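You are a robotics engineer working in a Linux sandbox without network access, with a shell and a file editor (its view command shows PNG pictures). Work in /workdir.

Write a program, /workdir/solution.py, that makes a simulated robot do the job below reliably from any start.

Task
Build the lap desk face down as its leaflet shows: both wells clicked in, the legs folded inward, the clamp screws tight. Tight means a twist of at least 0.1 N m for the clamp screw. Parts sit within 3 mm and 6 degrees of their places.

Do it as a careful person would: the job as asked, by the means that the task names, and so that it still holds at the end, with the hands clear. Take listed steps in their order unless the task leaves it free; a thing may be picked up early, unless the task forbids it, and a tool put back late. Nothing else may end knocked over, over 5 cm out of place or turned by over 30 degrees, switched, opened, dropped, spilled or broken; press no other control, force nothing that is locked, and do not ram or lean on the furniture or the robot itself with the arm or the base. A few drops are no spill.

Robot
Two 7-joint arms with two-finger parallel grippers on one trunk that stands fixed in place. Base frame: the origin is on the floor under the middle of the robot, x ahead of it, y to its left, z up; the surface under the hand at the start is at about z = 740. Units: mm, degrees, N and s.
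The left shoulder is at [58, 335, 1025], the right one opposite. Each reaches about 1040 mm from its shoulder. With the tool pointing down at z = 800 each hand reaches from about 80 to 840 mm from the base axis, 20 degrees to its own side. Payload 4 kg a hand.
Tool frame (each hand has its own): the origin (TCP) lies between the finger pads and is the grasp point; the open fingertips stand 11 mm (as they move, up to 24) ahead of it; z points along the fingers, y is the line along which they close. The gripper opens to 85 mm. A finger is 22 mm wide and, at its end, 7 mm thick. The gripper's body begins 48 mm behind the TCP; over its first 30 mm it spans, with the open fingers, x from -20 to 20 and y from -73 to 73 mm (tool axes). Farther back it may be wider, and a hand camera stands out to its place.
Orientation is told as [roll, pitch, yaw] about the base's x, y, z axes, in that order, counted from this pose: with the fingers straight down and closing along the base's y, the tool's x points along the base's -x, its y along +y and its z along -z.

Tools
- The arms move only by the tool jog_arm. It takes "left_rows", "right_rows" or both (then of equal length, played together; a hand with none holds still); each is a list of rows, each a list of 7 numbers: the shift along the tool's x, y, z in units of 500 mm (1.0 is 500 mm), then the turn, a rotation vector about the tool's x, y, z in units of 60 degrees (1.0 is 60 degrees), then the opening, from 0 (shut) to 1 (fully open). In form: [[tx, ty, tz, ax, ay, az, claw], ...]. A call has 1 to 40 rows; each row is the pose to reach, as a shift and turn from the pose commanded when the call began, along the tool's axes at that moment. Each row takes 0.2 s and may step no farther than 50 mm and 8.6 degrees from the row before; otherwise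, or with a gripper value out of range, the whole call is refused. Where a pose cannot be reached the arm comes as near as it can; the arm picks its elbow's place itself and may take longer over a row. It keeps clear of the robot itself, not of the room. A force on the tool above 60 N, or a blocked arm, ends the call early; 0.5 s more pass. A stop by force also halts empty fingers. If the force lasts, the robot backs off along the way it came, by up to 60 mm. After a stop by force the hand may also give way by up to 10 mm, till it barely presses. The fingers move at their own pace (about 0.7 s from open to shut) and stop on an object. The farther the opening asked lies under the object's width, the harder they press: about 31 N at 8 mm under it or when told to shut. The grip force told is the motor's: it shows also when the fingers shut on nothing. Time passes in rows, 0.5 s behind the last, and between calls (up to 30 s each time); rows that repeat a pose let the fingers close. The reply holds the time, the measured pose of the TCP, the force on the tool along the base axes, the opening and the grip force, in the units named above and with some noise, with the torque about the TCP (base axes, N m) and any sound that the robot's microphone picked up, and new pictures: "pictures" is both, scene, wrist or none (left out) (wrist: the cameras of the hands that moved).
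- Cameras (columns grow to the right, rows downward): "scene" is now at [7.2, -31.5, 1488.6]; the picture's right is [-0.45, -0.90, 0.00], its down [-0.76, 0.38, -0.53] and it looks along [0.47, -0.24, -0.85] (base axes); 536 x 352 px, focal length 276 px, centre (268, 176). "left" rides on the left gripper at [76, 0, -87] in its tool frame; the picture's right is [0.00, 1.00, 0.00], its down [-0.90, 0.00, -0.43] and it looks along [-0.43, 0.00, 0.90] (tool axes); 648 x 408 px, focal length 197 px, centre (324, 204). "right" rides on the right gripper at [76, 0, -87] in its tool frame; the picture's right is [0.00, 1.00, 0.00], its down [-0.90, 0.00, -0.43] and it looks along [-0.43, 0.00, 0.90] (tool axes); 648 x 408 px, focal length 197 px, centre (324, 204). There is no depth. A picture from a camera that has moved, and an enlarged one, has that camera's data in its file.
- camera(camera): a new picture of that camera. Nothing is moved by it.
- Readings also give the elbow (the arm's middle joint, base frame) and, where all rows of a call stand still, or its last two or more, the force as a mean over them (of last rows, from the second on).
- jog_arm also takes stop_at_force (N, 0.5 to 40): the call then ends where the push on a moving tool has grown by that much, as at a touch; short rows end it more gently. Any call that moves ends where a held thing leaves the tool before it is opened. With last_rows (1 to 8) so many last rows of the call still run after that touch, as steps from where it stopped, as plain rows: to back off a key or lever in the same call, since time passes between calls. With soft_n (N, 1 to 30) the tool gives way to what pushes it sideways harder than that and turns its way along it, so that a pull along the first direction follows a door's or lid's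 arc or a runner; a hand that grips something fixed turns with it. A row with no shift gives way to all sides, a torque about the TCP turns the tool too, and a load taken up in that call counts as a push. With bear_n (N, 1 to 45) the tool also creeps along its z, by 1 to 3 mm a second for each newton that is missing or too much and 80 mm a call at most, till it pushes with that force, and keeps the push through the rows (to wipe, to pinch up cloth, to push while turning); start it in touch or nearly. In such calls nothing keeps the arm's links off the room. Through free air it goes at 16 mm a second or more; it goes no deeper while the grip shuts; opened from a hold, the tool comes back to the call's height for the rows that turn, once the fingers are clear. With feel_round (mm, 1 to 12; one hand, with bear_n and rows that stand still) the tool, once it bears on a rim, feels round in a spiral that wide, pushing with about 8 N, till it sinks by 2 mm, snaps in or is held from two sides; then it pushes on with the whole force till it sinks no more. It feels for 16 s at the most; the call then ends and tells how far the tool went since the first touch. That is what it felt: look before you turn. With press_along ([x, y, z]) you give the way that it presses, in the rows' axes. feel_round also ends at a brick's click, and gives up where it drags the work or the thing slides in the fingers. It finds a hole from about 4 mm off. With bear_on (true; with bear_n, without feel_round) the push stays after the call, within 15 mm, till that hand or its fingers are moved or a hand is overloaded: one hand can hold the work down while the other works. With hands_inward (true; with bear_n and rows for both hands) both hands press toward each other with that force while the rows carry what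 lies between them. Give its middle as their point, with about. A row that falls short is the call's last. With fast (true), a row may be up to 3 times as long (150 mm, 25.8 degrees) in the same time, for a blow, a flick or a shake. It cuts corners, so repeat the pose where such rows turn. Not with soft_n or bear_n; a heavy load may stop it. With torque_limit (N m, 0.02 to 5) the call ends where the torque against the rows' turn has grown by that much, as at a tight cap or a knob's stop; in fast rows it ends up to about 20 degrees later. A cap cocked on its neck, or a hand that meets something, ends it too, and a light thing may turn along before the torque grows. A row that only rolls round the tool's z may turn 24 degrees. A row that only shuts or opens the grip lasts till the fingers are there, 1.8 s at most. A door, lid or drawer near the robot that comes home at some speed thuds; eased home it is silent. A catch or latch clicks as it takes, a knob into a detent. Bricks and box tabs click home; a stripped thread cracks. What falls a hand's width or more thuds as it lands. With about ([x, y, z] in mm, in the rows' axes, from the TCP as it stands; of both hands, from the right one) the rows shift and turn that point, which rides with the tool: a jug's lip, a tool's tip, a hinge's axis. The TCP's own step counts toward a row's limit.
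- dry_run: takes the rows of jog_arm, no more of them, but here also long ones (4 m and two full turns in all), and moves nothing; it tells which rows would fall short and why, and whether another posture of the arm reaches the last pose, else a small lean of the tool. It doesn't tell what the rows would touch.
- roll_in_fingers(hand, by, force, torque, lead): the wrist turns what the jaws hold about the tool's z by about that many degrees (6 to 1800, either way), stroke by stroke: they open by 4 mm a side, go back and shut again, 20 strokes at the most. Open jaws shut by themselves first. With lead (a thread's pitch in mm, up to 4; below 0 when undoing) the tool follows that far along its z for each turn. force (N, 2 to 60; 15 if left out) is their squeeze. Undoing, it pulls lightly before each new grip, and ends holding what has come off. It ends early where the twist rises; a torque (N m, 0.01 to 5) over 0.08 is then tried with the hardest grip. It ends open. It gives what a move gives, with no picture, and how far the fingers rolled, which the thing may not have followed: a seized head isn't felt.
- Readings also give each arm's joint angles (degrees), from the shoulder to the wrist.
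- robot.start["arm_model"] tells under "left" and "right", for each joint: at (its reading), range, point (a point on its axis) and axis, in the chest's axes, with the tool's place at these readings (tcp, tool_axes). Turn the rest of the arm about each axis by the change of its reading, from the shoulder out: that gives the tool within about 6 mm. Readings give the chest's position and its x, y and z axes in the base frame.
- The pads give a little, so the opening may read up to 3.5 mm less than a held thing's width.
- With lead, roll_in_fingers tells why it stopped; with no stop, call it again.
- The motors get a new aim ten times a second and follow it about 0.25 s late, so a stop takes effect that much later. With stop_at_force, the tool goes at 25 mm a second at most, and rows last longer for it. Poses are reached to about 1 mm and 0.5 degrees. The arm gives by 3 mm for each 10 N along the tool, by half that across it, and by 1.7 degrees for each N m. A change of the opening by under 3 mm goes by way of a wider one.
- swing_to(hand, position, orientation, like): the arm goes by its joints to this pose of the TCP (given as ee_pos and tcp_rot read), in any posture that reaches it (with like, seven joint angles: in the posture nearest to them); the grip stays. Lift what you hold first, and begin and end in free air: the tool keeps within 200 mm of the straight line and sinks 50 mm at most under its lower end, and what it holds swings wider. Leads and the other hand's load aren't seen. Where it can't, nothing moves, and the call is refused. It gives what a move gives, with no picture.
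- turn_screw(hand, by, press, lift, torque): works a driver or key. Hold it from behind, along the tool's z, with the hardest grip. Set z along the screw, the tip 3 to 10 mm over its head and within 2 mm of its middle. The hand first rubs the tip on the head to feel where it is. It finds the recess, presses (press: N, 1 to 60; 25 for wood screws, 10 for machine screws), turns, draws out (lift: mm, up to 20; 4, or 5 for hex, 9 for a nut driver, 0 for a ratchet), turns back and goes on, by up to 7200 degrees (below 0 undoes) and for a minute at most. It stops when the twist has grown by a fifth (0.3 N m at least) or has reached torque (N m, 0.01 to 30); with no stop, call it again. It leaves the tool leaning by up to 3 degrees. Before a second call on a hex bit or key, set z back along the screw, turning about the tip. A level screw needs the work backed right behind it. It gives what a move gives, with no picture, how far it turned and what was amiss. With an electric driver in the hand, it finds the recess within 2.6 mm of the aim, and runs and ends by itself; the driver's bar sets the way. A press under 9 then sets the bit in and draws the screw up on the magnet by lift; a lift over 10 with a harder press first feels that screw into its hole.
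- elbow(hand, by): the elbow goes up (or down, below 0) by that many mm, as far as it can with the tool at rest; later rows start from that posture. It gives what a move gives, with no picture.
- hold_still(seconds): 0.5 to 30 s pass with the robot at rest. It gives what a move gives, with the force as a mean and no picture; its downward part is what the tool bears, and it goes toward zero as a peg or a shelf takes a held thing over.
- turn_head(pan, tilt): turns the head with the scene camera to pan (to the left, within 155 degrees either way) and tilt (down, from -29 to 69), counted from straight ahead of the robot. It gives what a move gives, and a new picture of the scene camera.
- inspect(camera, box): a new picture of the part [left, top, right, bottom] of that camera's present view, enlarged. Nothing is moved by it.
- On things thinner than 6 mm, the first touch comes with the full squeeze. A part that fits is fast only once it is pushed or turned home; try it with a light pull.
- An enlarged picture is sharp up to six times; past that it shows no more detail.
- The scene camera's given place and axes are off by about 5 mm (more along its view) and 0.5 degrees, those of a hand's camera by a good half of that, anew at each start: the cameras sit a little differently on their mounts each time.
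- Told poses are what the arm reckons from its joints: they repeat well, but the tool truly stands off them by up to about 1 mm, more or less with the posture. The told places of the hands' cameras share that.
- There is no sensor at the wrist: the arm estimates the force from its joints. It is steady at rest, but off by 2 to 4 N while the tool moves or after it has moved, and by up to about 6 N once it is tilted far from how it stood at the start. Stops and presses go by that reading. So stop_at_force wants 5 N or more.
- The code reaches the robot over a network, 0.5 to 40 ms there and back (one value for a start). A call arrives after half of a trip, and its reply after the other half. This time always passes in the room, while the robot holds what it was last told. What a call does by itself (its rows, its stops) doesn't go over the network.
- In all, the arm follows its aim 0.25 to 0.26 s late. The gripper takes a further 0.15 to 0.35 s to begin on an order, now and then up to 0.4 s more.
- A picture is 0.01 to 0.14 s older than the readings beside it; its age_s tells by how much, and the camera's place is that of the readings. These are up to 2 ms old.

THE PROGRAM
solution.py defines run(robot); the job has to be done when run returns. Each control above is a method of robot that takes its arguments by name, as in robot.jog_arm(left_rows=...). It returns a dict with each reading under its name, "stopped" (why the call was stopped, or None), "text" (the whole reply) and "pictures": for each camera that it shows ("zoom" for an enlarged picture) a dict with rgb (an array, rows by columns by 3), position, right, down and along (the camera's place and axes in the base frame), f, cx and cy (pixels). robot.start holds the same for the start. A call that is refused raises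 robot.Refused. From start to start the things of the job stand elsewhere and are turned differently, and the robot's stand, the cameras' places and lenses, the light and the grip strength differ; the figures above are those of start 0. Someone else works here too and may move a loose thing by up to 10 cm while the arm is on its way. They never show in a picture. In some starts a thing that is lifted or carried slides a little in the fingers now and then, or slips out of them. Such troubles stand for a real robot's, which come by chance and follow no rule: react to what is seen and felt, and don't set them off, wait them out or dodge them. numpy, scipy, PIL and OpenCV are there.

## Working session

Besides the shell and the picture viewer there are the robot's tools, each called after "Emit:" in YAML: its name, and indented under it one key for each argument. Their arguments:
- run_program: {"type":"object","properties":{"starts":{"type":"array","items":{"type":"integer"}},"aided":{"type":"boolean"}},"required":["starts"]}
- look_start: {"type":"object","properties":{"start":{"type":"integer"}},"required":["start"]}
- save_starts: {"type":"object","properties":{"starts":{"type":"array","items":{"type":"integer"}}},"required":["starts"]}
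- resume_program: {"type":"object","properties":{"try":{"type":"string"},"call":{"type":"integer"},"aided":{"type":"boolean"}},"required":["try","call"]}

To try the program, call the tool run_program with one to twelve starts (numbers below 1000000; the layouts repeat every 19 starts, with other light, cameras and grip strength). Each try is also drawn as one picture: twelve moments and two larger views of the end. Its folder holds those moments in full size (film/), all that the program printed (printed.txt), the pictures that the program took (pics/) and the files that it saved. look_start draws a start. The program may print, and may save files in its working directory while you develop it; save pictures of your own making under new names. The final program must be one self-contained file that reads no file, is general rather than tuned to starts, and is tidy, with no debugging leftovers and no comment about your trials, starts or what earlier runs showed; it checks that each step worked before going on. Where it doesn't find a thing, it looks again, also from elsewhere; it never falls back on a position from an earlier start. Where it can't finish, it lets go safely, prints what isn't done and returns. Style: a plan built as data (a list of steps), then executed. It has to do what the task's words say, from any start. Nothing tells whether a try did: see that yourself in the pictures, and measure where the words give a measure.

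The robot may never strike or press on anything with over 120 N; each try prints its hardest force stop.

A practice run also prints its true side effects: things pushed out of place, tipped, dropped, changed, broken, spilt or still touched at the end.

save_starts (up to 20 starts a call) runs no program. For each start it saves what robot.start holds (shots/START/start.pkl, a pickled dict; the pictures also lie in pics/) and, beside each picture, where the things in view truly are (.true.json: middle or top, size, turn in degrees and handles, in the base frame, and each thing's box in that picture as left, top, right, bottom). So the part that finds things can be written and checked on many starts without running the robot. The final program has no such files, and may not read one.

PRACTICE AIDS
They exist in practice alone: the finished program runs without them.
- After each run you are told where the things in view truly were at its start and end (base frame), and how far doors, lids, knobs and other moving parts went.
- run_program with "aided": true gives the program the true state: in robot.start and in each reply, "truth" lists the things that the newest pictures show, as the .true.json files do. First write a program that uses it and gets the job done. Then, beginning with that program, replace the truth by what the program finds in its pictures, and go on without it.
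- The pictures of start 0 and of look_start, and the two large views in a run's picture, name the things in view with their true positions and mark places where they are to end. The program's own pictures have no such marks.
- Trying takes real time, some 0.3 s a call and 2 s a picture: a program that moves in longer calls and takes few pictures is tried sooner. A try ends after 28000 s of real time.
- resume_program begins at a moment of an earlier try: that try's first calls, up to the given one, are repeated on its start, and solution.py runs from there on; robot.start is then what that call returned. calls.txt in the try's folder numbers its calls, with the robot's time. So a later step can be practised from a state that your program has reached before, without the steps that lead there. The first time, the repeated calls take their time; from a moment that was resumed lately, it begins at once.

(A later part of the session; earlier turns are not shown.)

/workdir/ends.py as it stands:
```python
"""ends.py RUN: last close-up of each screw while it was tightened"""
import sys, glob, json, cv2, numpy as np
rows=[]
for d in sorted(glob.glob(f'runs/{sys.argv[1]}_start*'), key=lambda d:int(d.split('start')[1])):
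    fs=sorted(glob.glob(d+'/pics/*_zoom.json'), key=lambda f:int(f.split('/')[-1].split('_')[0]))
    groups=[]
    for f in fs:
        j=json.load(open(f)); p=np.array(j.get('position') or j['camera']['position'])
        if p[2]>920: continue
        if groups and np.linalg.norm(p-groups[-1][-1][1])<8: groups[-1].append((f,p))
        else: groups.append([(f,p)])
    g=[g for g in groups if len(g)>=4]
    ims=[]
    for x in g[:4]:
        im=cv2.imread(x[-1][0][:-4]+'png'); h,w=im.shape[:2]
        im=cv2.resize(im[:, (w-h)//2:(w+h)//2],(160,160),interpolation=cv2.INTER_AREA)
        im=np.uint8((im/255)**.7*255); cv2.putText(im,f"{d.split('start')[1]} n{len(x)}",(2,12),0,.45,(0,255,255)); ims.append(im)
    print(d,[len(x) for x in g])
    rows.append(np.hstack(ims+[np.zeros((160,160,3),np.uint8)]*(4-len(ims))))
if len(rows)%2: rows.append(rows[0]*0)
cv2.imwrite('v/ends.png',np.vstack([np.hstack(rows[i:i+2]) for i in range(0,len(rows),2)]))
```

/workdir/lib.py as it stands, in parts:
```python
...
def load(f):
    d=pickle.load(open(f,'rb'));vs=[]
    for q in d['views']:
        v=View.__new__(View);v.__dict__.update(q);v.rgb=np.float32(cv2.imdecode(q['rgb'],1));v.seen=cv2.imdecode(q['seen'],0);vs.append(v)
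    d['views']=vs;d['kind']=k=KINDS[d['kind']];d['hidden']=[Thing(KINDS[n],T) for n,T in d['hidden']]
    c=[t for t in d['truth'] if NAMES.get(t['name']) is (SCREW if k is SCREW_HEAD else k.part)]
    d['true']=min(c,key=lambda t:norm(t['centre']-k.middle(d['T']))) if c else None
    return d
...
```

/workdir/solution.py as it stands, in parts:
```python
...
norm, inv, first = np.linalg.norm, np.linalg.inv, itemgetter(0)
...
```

```bash
cd /workdir && md5sum solution.py && python3 ends.py 049; python3 retry.py 049_start156 049_start161 049_start162; cat runs/049_start*/printed.txt; cat retry.py
```

```text
20eb27d641e4a1725e35dbed58657eb5  solution.py
runs/049_start154 [8, 7, 9, 9]
runs/049_start155 [9, 9, 9, 11]
runs/049_start156 [9, 9, 9, 7]
runs/049_start157 [9, 9, 9, 9]
runs/049_start158 [9, 7, 9, 9]
runs/049_start159 [9, 9, 8, 9]
runs/049_start160 [9, 9, 9, 9]
runs/049_start161 [9, 9, 7, 9]
runs/049_start162 [7, 9, 9, 9]
runs/049_start163 [7, 9, 8, 7]
runs/049_start164 [12, 11, 11, 9]
runs/049_start165 [11, 9, 9, 9]
fit crayon well: the crayon well is not where it was
fit leg 2: something is in the way of the leg
put in screw 3: the screw is not where it was
"""retry.py RUN_startN ...: for each re-survey: first overview, new overview, last close look before it"""
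import sys, glob, json, cv2, numpy as np
sys.path.insert(0,'dev'); import solution_038 as S
def load(f):
    j=json.load(open(f)); j['rgb']=cv2.imread(f[:-4]+'png')[...,::-1]; return j
rows=[]
for a in sys.argv[1:]:
    fs=sorted(glob.glob(f'runs/{a}/pics/*.json'), key=lambda f:int(f.split('/')[-1].split('_')[0]))
    idx=[i for i,f in enumerate(fs) if 'scene' in f][1:]
    def ov(i):
        v=S.overview([load(f) for f in fs[i+1:i+7]], S.camera_pose(load(fs[i])))
        return cv2.resize(np.uint8((v.rgb/255)**.7*255).transpose(1,0,2)[::-1,::-1,::-1],(520,358),interpolation=cv2.INTER_AREA)
    for p,i in zip(idx,idx[1:]):
        z=cv2.resize(np.uint8((cv2.imread(fs[i-1][:-4]+'png')/255)**.7*255),(300,189),interpolation=cv2.INTER_AREA)
        r=np.hstack([ov(p),ov(i),np.pad(z,((0,169),(0,0),(0,0)))]); cv2.putText(r,a+' '+fs[i-1].split('/')[-1],(1045,215),0,.5,(0,255,255)); rows.append(r)
cv2.imwrite('v/retry.png',np.vstack(rows))
```

View /workdir/runs/049_start161/film.png

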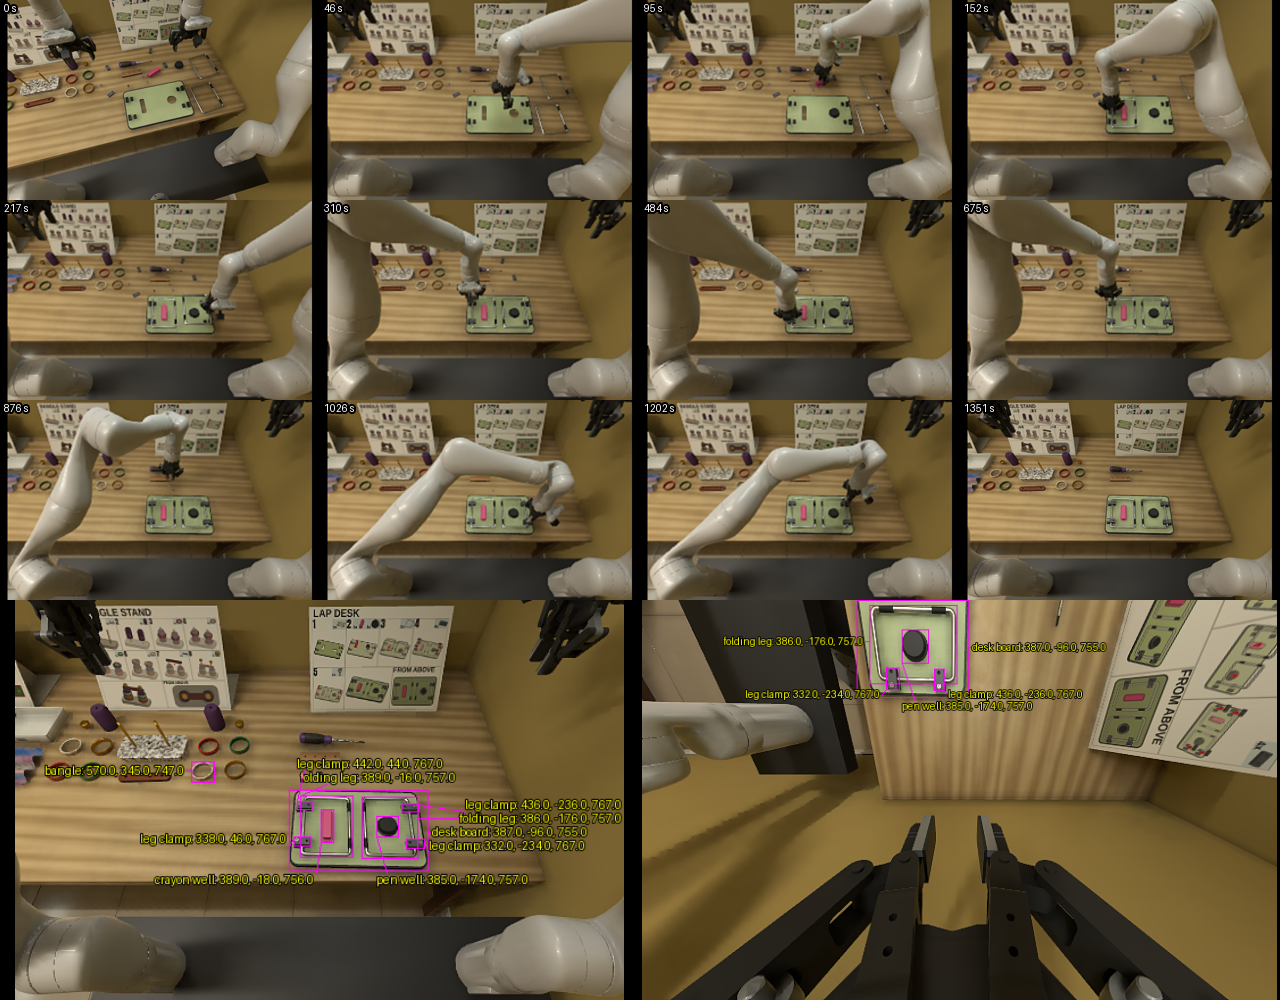

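View /workdir/v/ends.png

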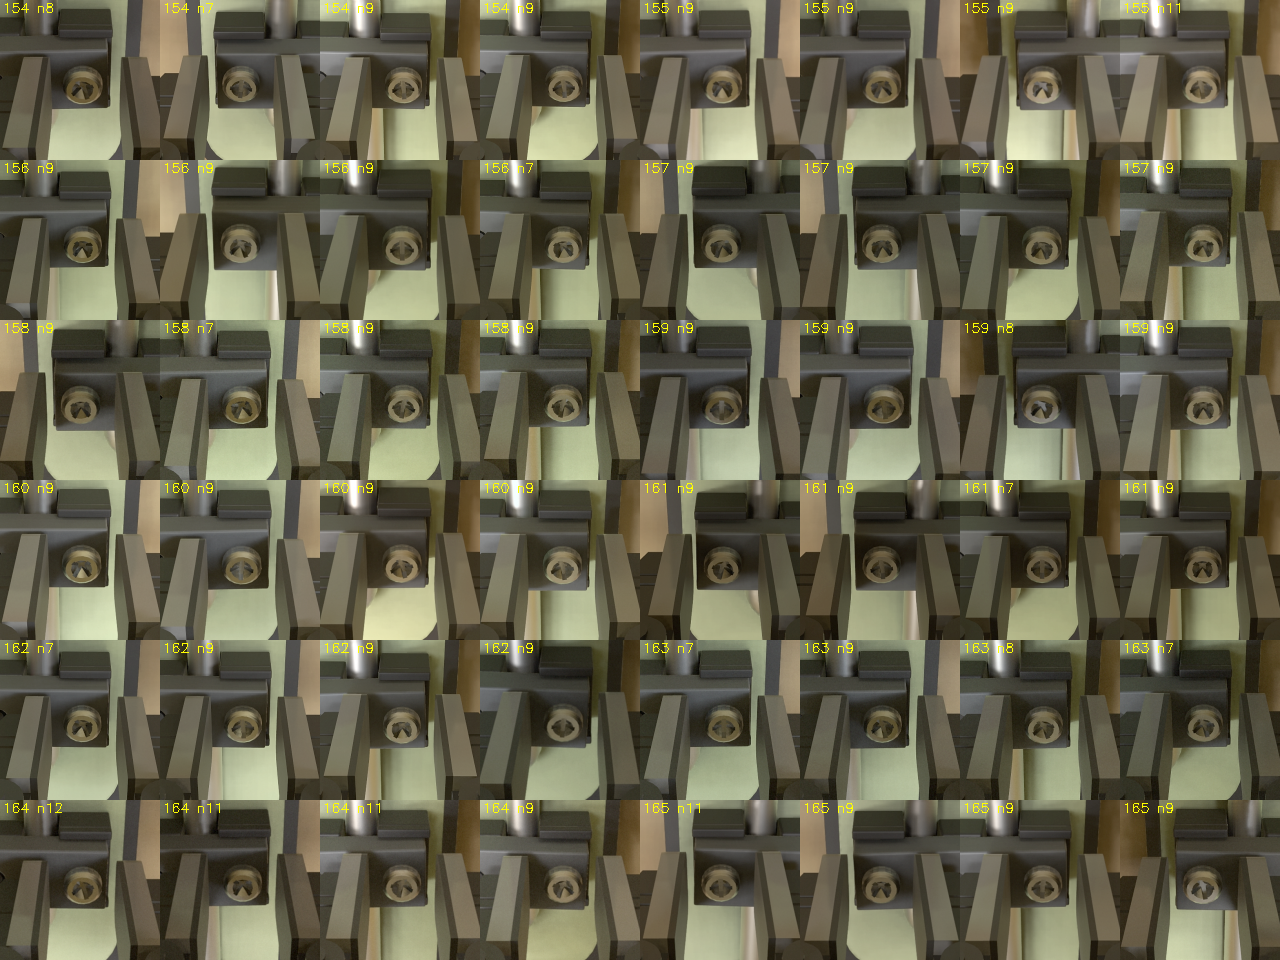

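View /workdir/v/retry.png

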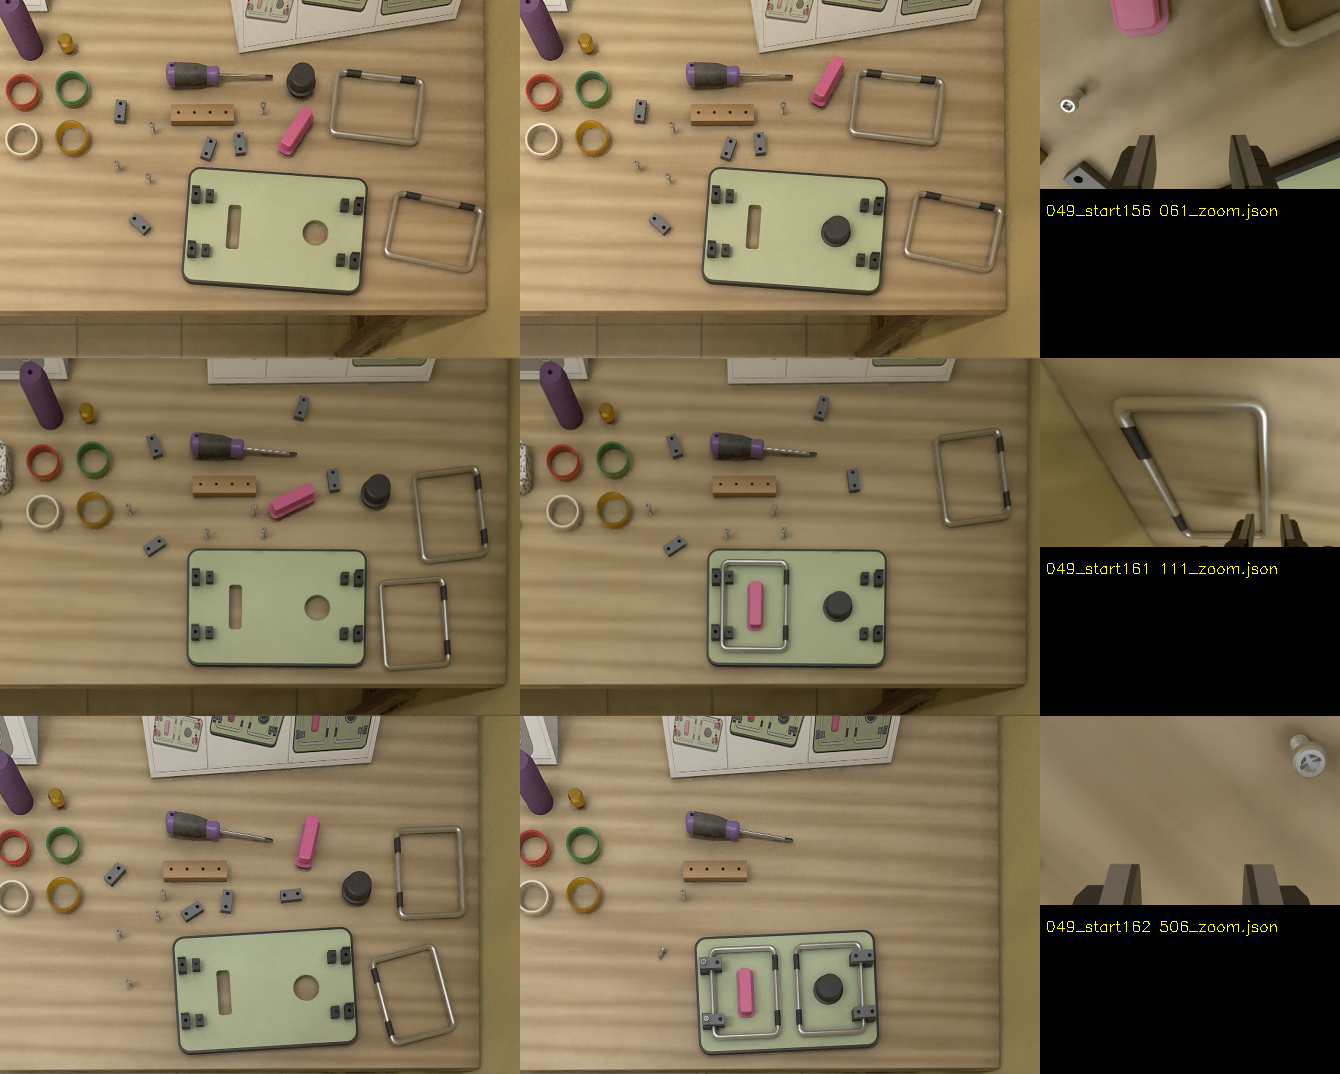

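```bash
cd /workdir; grep -n "def tighten" -A75 solution.py
```

```text
1431:    def tighten(self, seat):
1432-        """Turns a screw home by its head, stroke by stroke, till it resists the hardest grip."""
1433-        hand, arm = self.stand_over(seat, CLAMP_TOP, 19), self.arm
1434-        axis, proud, _ = self.see_screw(seat, THREAD)
1435-        hand[:2, 3] = axis[:2]
1436-        if arm.feel(shifted(hand, z=4), 4) or not arm.feel(shifted(hand, z=-6), 1, 8):
1437-            raise Trouble(f"the clamp under {seat.name} was not felt")
1438-        hand[2, 3] = arm.T[2, 3] + 0.4
1439-        arm.line(shifted(hand, z=12), 6)
1440-        arm.swing(shifted(hand, z=12))
1441-        before = None
1442-        for _ in range(24):
1443-            arm.line(hand, 4, rest=2)   # pictures lag, so the hand has to be at rest
1444-            axis, proud, recess = self.see_screw(seat, proud)
1445-            same = before is not None and np.corrcoef(before, recess)[0, 1]
1446-            before = recess
1447-            if norm(axis[:2] - hand[:2, 3]) > 1.3:
1448-                hand[:2, 3] = axis[:2]
1449-                arm.line(hand, 2)
1450-            if same > 0.9 and proud < 2 and self.pull_up(seat):
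1451-                return
1452-            stroke = 135 if proud > 0.2 else 45
1453-            for _ in range(5 if proud > 2.6 else 3 if proud > 1.6 else 1):
1454-                self.grip_head(seat)
1455-                arm.roll(stroke, stroke / 5.9)
1456-                self.turn_back(stroke)
1457-        raise Trouble(f"{seat.name} does not get tight")
1458-
1459-    def leave(self):
1460-        """Lets go of anything that is held, if need be on the spot, and takes the hand away."""
1461-        arm, mishaps = self.arm, (Trouble, self.robot.Refused)
1462-        with suppress(*mishaps):
1463-            if arm.load:
1464-                self.set_down()
1465-        with suppress(*mishaps):
1466-            if arm.load:
1467-                arm.feel(shifted(arm.T, z=TABLE - arm.T[2, 3]), 5)
1468-                self.release()
1469-        with suppress(*mishaps):
1470-            self.park(arm)
1471-
1472-
1473-# ----------------------------------------------------------------------------------- plan
1474-
1475-@dataclass
1476-class Step:
1477-    text: str
1478-    action: callable
1479-    seat: Seat
1480-
1481-
1482-def plan(board):
1483-    """The leaflet's steps; within each, from the robot's left to its right."""
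1484-    corners = sorted(CORNERS, key=lambda c: -apply(board, (140 * c[0], 52 * c[1], 0))[1])
1485-    wells = [Seat("pen well", PEN_WELL, pose(77.7, 0, 2.9), 9, clicks=True),
1486-             Seat("crayon well", CRAYON_WELL, pose(-78, 0, 2.8), 9, clicks=True)]
1487-    legs = [Seat(f"leg {n}", LEG, pose(80 * end, 0, 12, yaw=90 + 90 * end), 18, push=11)
1488-            for n, (end, _) in enumerate(corners[::2], 1)]
1489-    clamps = [Seat(f"clamp {n}", CLAMP, pose(140 * end, 52 * side, 22.5), 8)
1490-              for n, (end, side) in enumerate(corners, 1)]
1491-    screws = [Seat(f"screw {n}", SCREW, pose(152.6 * end, 52 * side, 20.8), 10)
1492-              for n, (end, side) in enumerate(corners, 1)]
1493-    steps = [Step(f"fit {seat.name}", Builder.fit, seat) for seat in wells + legs + clamps]
1494-    for seat in screws:
1495-        steps += [Step(f"put in {seat.name}", Builder.fit, seat),
1496-                  Step(f"tighten {seat.name}", Builder.tighten, seat)]
1497-    return steps + [Step(f"check {seat.name}", Builder.secure, seat) for seat in wells]
1498-
1499-
1500-def run(robot):
1501-    builder = Builder(robot)
1502-    steps, failures, lost = None, 0, True
1503-    while steps != [] and failures < 8:
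1504-        try:
1505-            if lost:
1506-                builder.look_over_table(thoroughly=failures % 3 == 2)
```

```bash
cd /workdir && ls runs/049_start161 && python3 - <<'E'
import glob,json,cv2,numpy as np
def files(a): return sorted(glob.glob(f'runs/{a}/pics/*.png'), key=lambda f:int(f.split('/')[-1].split('_')[0]))
tiles=[]
for a,lo,hi in (('049_start161',107,111),('049_start162',502,506),('049_start162',519,540)):
    for f in files(a):
        n=int(f.split('/')[-1].split('_')[0])
        if lo<=n<=hi:
            im=cv2.resize(np.uint8((cv2.imread(f)/255)**.75*255),(400,260)); cv2.putText(im,a[-3:]+' '+f.split('/')[-1],(5,15),0,.5,(0,255,255)); tiles.append(im)
while len(tiles)%3: tiles.append(tiles[0]*0)
cv2.imwrite('v/r2.png',np.vstack([np.hstack(tiles[i:i+3]) for i in range(0,len(tiles),3)]))
print(len(tiles))
E
sed -n 105,122p runs/049_start161/calls.txt | cut -c1-220; echo; sed -n 500,545p runs/049_start162/calls.txt | cut -c1-160; grep -n "in the way" -B25 -A6 solution.py | sed -n 1,120p; grep -n "def pull_up" -A28 solution.py
```

```text
calls.txt
film
film.png
pics
printed.txt
solution.py
9
105 191.4 s inspect
106 191.4 s inspect
107 191.5 s inspect
108 201.3 s swing_to
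109 202.4 s jog_arm
110 202.4 s inspect
111 203.5 s jog_arm
112 206.0 s jog_arm
113 207.4 s jog_arm
114 209.1 s jog_arm
115 217.3 s swing_to
116 218.4 s jog_arm
117 218.4 s inspect
118 218.9 s camera
119 219.9 s jog_arm
120 221.2 s jog_arm
121 225.8 s jog_arm
122 227.1 s jog_arm

500 857.2 s jog_arm
501 858.0 s swing_to
502 859.7 s jog_arm
503 859.7 s camera
504 859.8 s inspect
505 861.4 s jog_arm
506 863.8 s jog_arm
507 865.1 s jog_arm
508 867.3 s jog_arm
509 868.6 s jog_arm
510 870.8 s jog_arm
511 872.1 s jog_arm
512 874.3 s jog_arm
513 875.6 s jog_arm
514 877.8 s jog_arm
515 878.9 s jog_arm
516 881.1 s jog_arm
517 882.6 s jog_arm
518 884.8 s jog_arm
519 886.3 s jog_arm
520 888.5 s jog_arm
521 889.9 s jog_arm
522 892.1 s jog_arm
523 893.3 s jog_arm
524 895.5 s jog_arm
525 896.6 s jog_arm
526 896.6 s camera
527 896.7 s inspect
528 898.0 s jog_arm
529 900.2 s jog_arm
530 901.8 s jog_arm
531 904.0 s jog_arm
532 905.5 s jog_arm
533 907.8 s jog_arm
534 909.1 s jog_arm
535 911.5 s jog_arm
536 912.8 s jog_arm
537 915.0 s jog_arm
538 916.3 s jog_arm
539 918.5 s jog_arm
540 920.2 s jog_arm
541 922.4 s jog_arm
542 923.9 s jog_arm
543 926.1 s jog_arm
544 927.5 s jog_arm
545 929.6 s jog_arm
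1236-                in_the_way = thing.T[2, 3] > TABLE + 2
1237-                cost += 200 * (max(0, 0.4 - thing.sureness) - in_the_way) - thing.T[1, 3] / 40
1238-                options.append((cost, arm, thing, grasp))
1239-        cost, *choice = min(options, key=first, default=[np.inf])
1240-        if cost == np.inf:
1241-            raise Trouble(f"no {seat.kind.name} is in sight and within reach")
1242-        return choice
1243-
1244-    def pick(self, arm, thing, grasp):
1245-        """Takes a loose part, unless it proves to lie otherwise; a grasp that fails is noted."""
1246-        self.use(arm)
1247-        self.failed.append(thing.T @ grasp.T)
1248-        self.travel(arm, shifted(thing.T @ grasp.T, z=HOVER))
1249-        arm.open_to(max(grasp.opening, 24))
1250-        if self.see_loose(thing) and arm.strain(thing.T @ grasp.T) < np.inf:
1251-            self.grip(thing, grasp)
1252-        self.failed.pop()
1253-        if arm.load:
1254-            arm.line(shifted(arm.aim, z=HOVER + 12 * (thing.kind is LEG)), 10)
1255-
1256-    def grip(self, thing, grasp):
1257-        arm, goal = self.arm, thing.T @ grasp.T
1258-        arm.open_to(grasp.opening)
1259-        arm.line(shifted(goal, z=HOVER - 10), 10)
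1260-        if arm.feel(goal, 4) and arm.T[2, 3] > goal[2, 3] + 1.5:
1261:            raise Trouble(f"something is in the way of the {thing.kind.name}")
1262-        arm.open_to(0)
1263-        if abs(arm.gap - grasp.width) > 2.5:
1264-            arm.open_to(grasp.opening)
1265-            raise Trouble(f"the fingers did not get the {thing.kind.name}")
1266-        self.survey.loose.remove(thing)
1267-        arm.load = Load(thing.kind, inv(arm.T) @ thing.T, grasp.width, thing.T)
1418:    def pull_up(self, seat):
1419-        """Twists a seated head slowly and hard, a weak grip for longer; tells whether it held."""
1420-        arm = self.arm
1421-        self.grip_head(seat)
1422-        spells = int(200 / max(20, arm.reading("finger_force")))
1423-        for _ in range(spells):
1424-            arm.roll(12, 0.31)
1425-        if arm.gap < 9.6:
1426-            self.turn_back(12 * spells)
1427-            return False
1428-        arm.open_to(19)
1429-        return True
1430-
1431-    def tighten(self, seat):
1432-        """Turns a screw home by its head, stroke by stroke, till it resists the hardest grip."""
1433-        hand, arm = self.stand_over(seat, CLAMP_TOP, 19), self.arm
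1434-        axis, proud, _ = self.see_screw(seat, THREAD)
1435-        hand[:2, 3] = axis[:2]
1436-        if arm.feel(shifted(hand, z=4), 4) or not arm.feel(shifted(hand, z=-6), 1, 8):
1437-            raise Trouble(f"the clamp under {seat.name} was not felt")
1438-        hand[2, 3] = arm.T[2, 3] + 0.4
1439-        arm.line(shifted(hand, z=12), 6)
1440-        arm.swing(shifted(hand, z=12))
1441-        before = None
1442-        for _ in range(24):
1443-            arm.line(hand, 4, rest=2)   # pictures lag, so the hand has to be at rest
1444-            axis, proud, recess = self.see_screw(seat, proud)
1445-            same = before is not None and np.corrcoef(before, recess)[0, 1]
1446-            before = recess
```

```bash
cd /workdir && python3 - <<'E'
import numpy as np
# true end poses as reported for run 049: board, legs, clamps, screws, pen, crayon
D={154:((396,-65,-86),[(401,-145,94),(391,15,-86)],[(439,78,-85),(457,-201,92),(335,71,94),(353,-207,-88)],[(353,-221),(457,-214)],(401,-143),(391,13,-87)),
155:((388,-39,-96),[(379,-119,84),(396,40,-96)],[(454,94,85),(321,-172,84),(424,-184,85),(351,105,-95)],[(319,-185),(423,-196)],(379,-117),(396,38,84)),
156:((446,-84,-96),[(438,-163,84),(454,-4,-96)],[(409,60,-95),(380,-217,-97),(512,50,-96),(483,-228,-98)],[(378,-230),(481,-241)],(438,-162),(454,-6,-96)),
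157:((357,-44,-91),[(356,-124,89),(358,36,-91)],[(306,98,89),(303,-182,88),(407,-184,-92),(410,95,89)],[(406,-197),(302,-195)],(355,-122),(358,34,-91)),
158:((385,-95,-94),[(379,-175,86),(391,-15,-95)],[(426,-238,-93),(447,41,-93),(343,49,86),(322,-230,84)],[(345,62),(424,-251)],(378,-172),(391,-17,-94)),
159:((340,-29,-92),[(343,51,-92),(338,-109,88)],[(292,112,88),(284,-167,-93),(396,109,-91),(388,-170,-90)],[(292,125),(387,-183),(396,122),(283,-180)],(338,-107),(342,49,88)),
160:((350,-72,-95),[(344,-152,85),(356,8,-95)],[(309,72,-95),(390,-216,-95),(287,-207,-94),(413,64,-93)],[(286,-220),(389,-228)],(344,-150),(356,6,85)),
161:((387,-96,-91),[(389,-16,-91),(386,-176,89)],[(442,44,89),(332,-234,-92),(338,46,88),(436,-236,90)],[(436,-250),(332,-247)],(385,-174),(389,-18,-91)),
162:((341,-82,-88),[(339,-2,-88),(343,-162,92)],[(397,-220,-87),(284,56,-89),(388,59,91),(293,-223,90)],[(293,-236),(397,-233)],(343,-160),(338,-4,92)),
163:((405,-132,-88),[(409,-212,92),(402,-52,-88)],[(451,10,92),(359,-274,93),(347,5,93),(463,-270,94)],[(463,-283),(359,-287),(347,18),(451,22)],(408,-210),(402,-54,92)),
164:((342,-70,-88),[(345,-151,92),(339,9,-88)],[(389,71,91),(294,-211,-91),(285,68,92),(398,-209,93)],[(294,-225),(285,81),(398,-222)],(344,-148),(340,7,91)),
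165:((339,-52,-90),[(338,-132,90),(339,29,-90)],[(390,-192,-89),(286,-192,89),(391,88,-92),(288,89,-89)],[(390,-205),(286,-204)],(338,-130),(339,26,90))}
w=lambda a,p:abs((a+p/2)%p-p/2)
for s,(b,L,C,S,p,c) in D.items():
    t=np.radians(b[2]);R=np.array([[np.cos(t),np.sin(t)],[-np.sin(t),np.cos(t)]]);f=lambda q:R@(np.array(q[:2])-b[:2])
    d=[np.linalg.norm(abs(f(q))-g) for qs,g in((L,(80,0)),(C,(140,52)),(S,(152.6,52)),([p,c],(78,0))) for q in qs]
    a=[w(q[2]-b[2]-(180 if f(q)[0]>0 else 0),360) for q in L]+[w(q[2]-b[2],180) for q in C+[c]]
    print(s,round(max(d),1),max(a))
E
grep -h -i -o -E "heard: [a-z, ]+|held thing left[a-z ]*" runs/049_*/calls.txt | sort | uniq -c; head -3 runs/049_start154/calls.txt | cut -c1-200; grep -n -E "open\(|import (os|sys|pickle|json)|truth|start [0-9]" solution.py; tail -18 solution.py
```

```text
154 1.8 2.0
155 1.4 1.0
156 0.9 2.0
157 1.8 1.0
158 2.2 2.0
159 1.4 2.0
160 1.5 2.0
161 1.2 1.0
162 1.4 2.0
163 1.6 2.0
164 1.8 3.0
165 1.4 2.0
1 0.1 s camera
2 0.1 s camera
3 1.4 s elbow


def run(robot):
    builder = Builder(robot)
    steps, failures, lost = None, 0, True
    while steps != [] and failures < 8:
        try:
            if lost:
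                builder.look_over_table(thoroughly=failures % 3 == 2)
                steps, lost = steps or plan(builder.board), False
            steps[0].action(builder, steps[0].seat)
            steps, failures = steps[1:], 0
        except (Trouble, robot.Refused) as trouble:
            print(f"{steps[0].text if steps else 'looking'}: {trouble}")
            failures, lost = failures + 1, True
    builder.leave()
    if steps != []:
        print("Not done:", ", ".join(step.text for step in steps) if steps else "all of it")
```

```bash
cd /workdir && python3 - <<'E'
import glob,json,cv2,numpy as np
def files(a): return sorted(glob.glob(f'runs/{a}/pics/*.png'), key=lambda f:int(f.split('/')[-1].split('_')[0]))
tiles=[]
for a in ('049_start161','049_start162'):
    fs=files(a); i=[k for k,f in enumerate(fs) if 'scene' in f][2]
    print([f.split('/')[-1] for f in fs[i-4:i+20]])
    for f in fs[i-2:i]+fs[i+7:i+14]:
        j=json.load(open(f[:-3]+'json'))
        im=cv2.resize(np.uint8((cv2.imread(f)/255)**.75*255),(400,240)); cv2.putText(im,a[-3:]+' '+f.split('/')[-1]+str(np.round(j['position'])),(5,15),0,.5,(0,255,255)); tiles.append(im)
while len(tiles)%3: tiles.append(tiles[0]*0)
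cv2.imwrite('v/r2.png',np.vstack([np.hstack(tiles[i:i+3]) for i in range(0,len(tiles),3)]))
E
sed -n 88,108p runs/049_start161/calls.txt
```

```text
['095_right.png', '103_right.png', '104_zoom.png', '111_zoom.png', '121_scene.png', '122_zoom.png', '123_zoom.png', '124_zoom.png', '125_zoom.png', '126_zoom.png', '127_zoom.png', '131_zoom.png', '139_zoom.png', '140_right.png', '148_right.png', '149_zoom.png', '154_zoom.png', '162_zoom.png', '163_right.png', '170_right.png', '171_zoom.png', '177_left.png', '180_left.png', '184_left.png']
['486_zoom.png', '492_right.png', '493_zoom.png', '506_zoom.png', '509_scene.png', '510_zoom.png', '511_zoom.png', '512_zoom.png', '513_zoom.png', '514_zoom.png', '515_zoom.png', '518_zoom.png', '521_zoom.png', '528_zoom.png', '529_right.png', '536_right.png', '537_zoom.png', '540_right.png', '541_zoom.png', '548_right.png', '549_zoom.png', '571_right.png', '572_zoom.png', '595_right.png']
88 157.8 s jog_arm
89 164.1 s swing_to
90 165.8 s swing_to
91 166.9 s jog_arm
92 168.1 s jog_arm
93 168.1 s inspect
94 169.1 s jog_arm
95 171.5 s jog_arm
96 172.9 s jog_arm
97 174.6 s swing_to
98 175.7 s jog_arm
99 189.1 s swing_to
100 190.2 s jog_arm
101 191.3 s turn_head
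102 191.3 s inspect
103 191.3 s inspect
104 191.4 s inspect
105 191.4 s inspect
106 191.4 s inspect
107 191.5 s inspect
108 201.3 s swing_to
```

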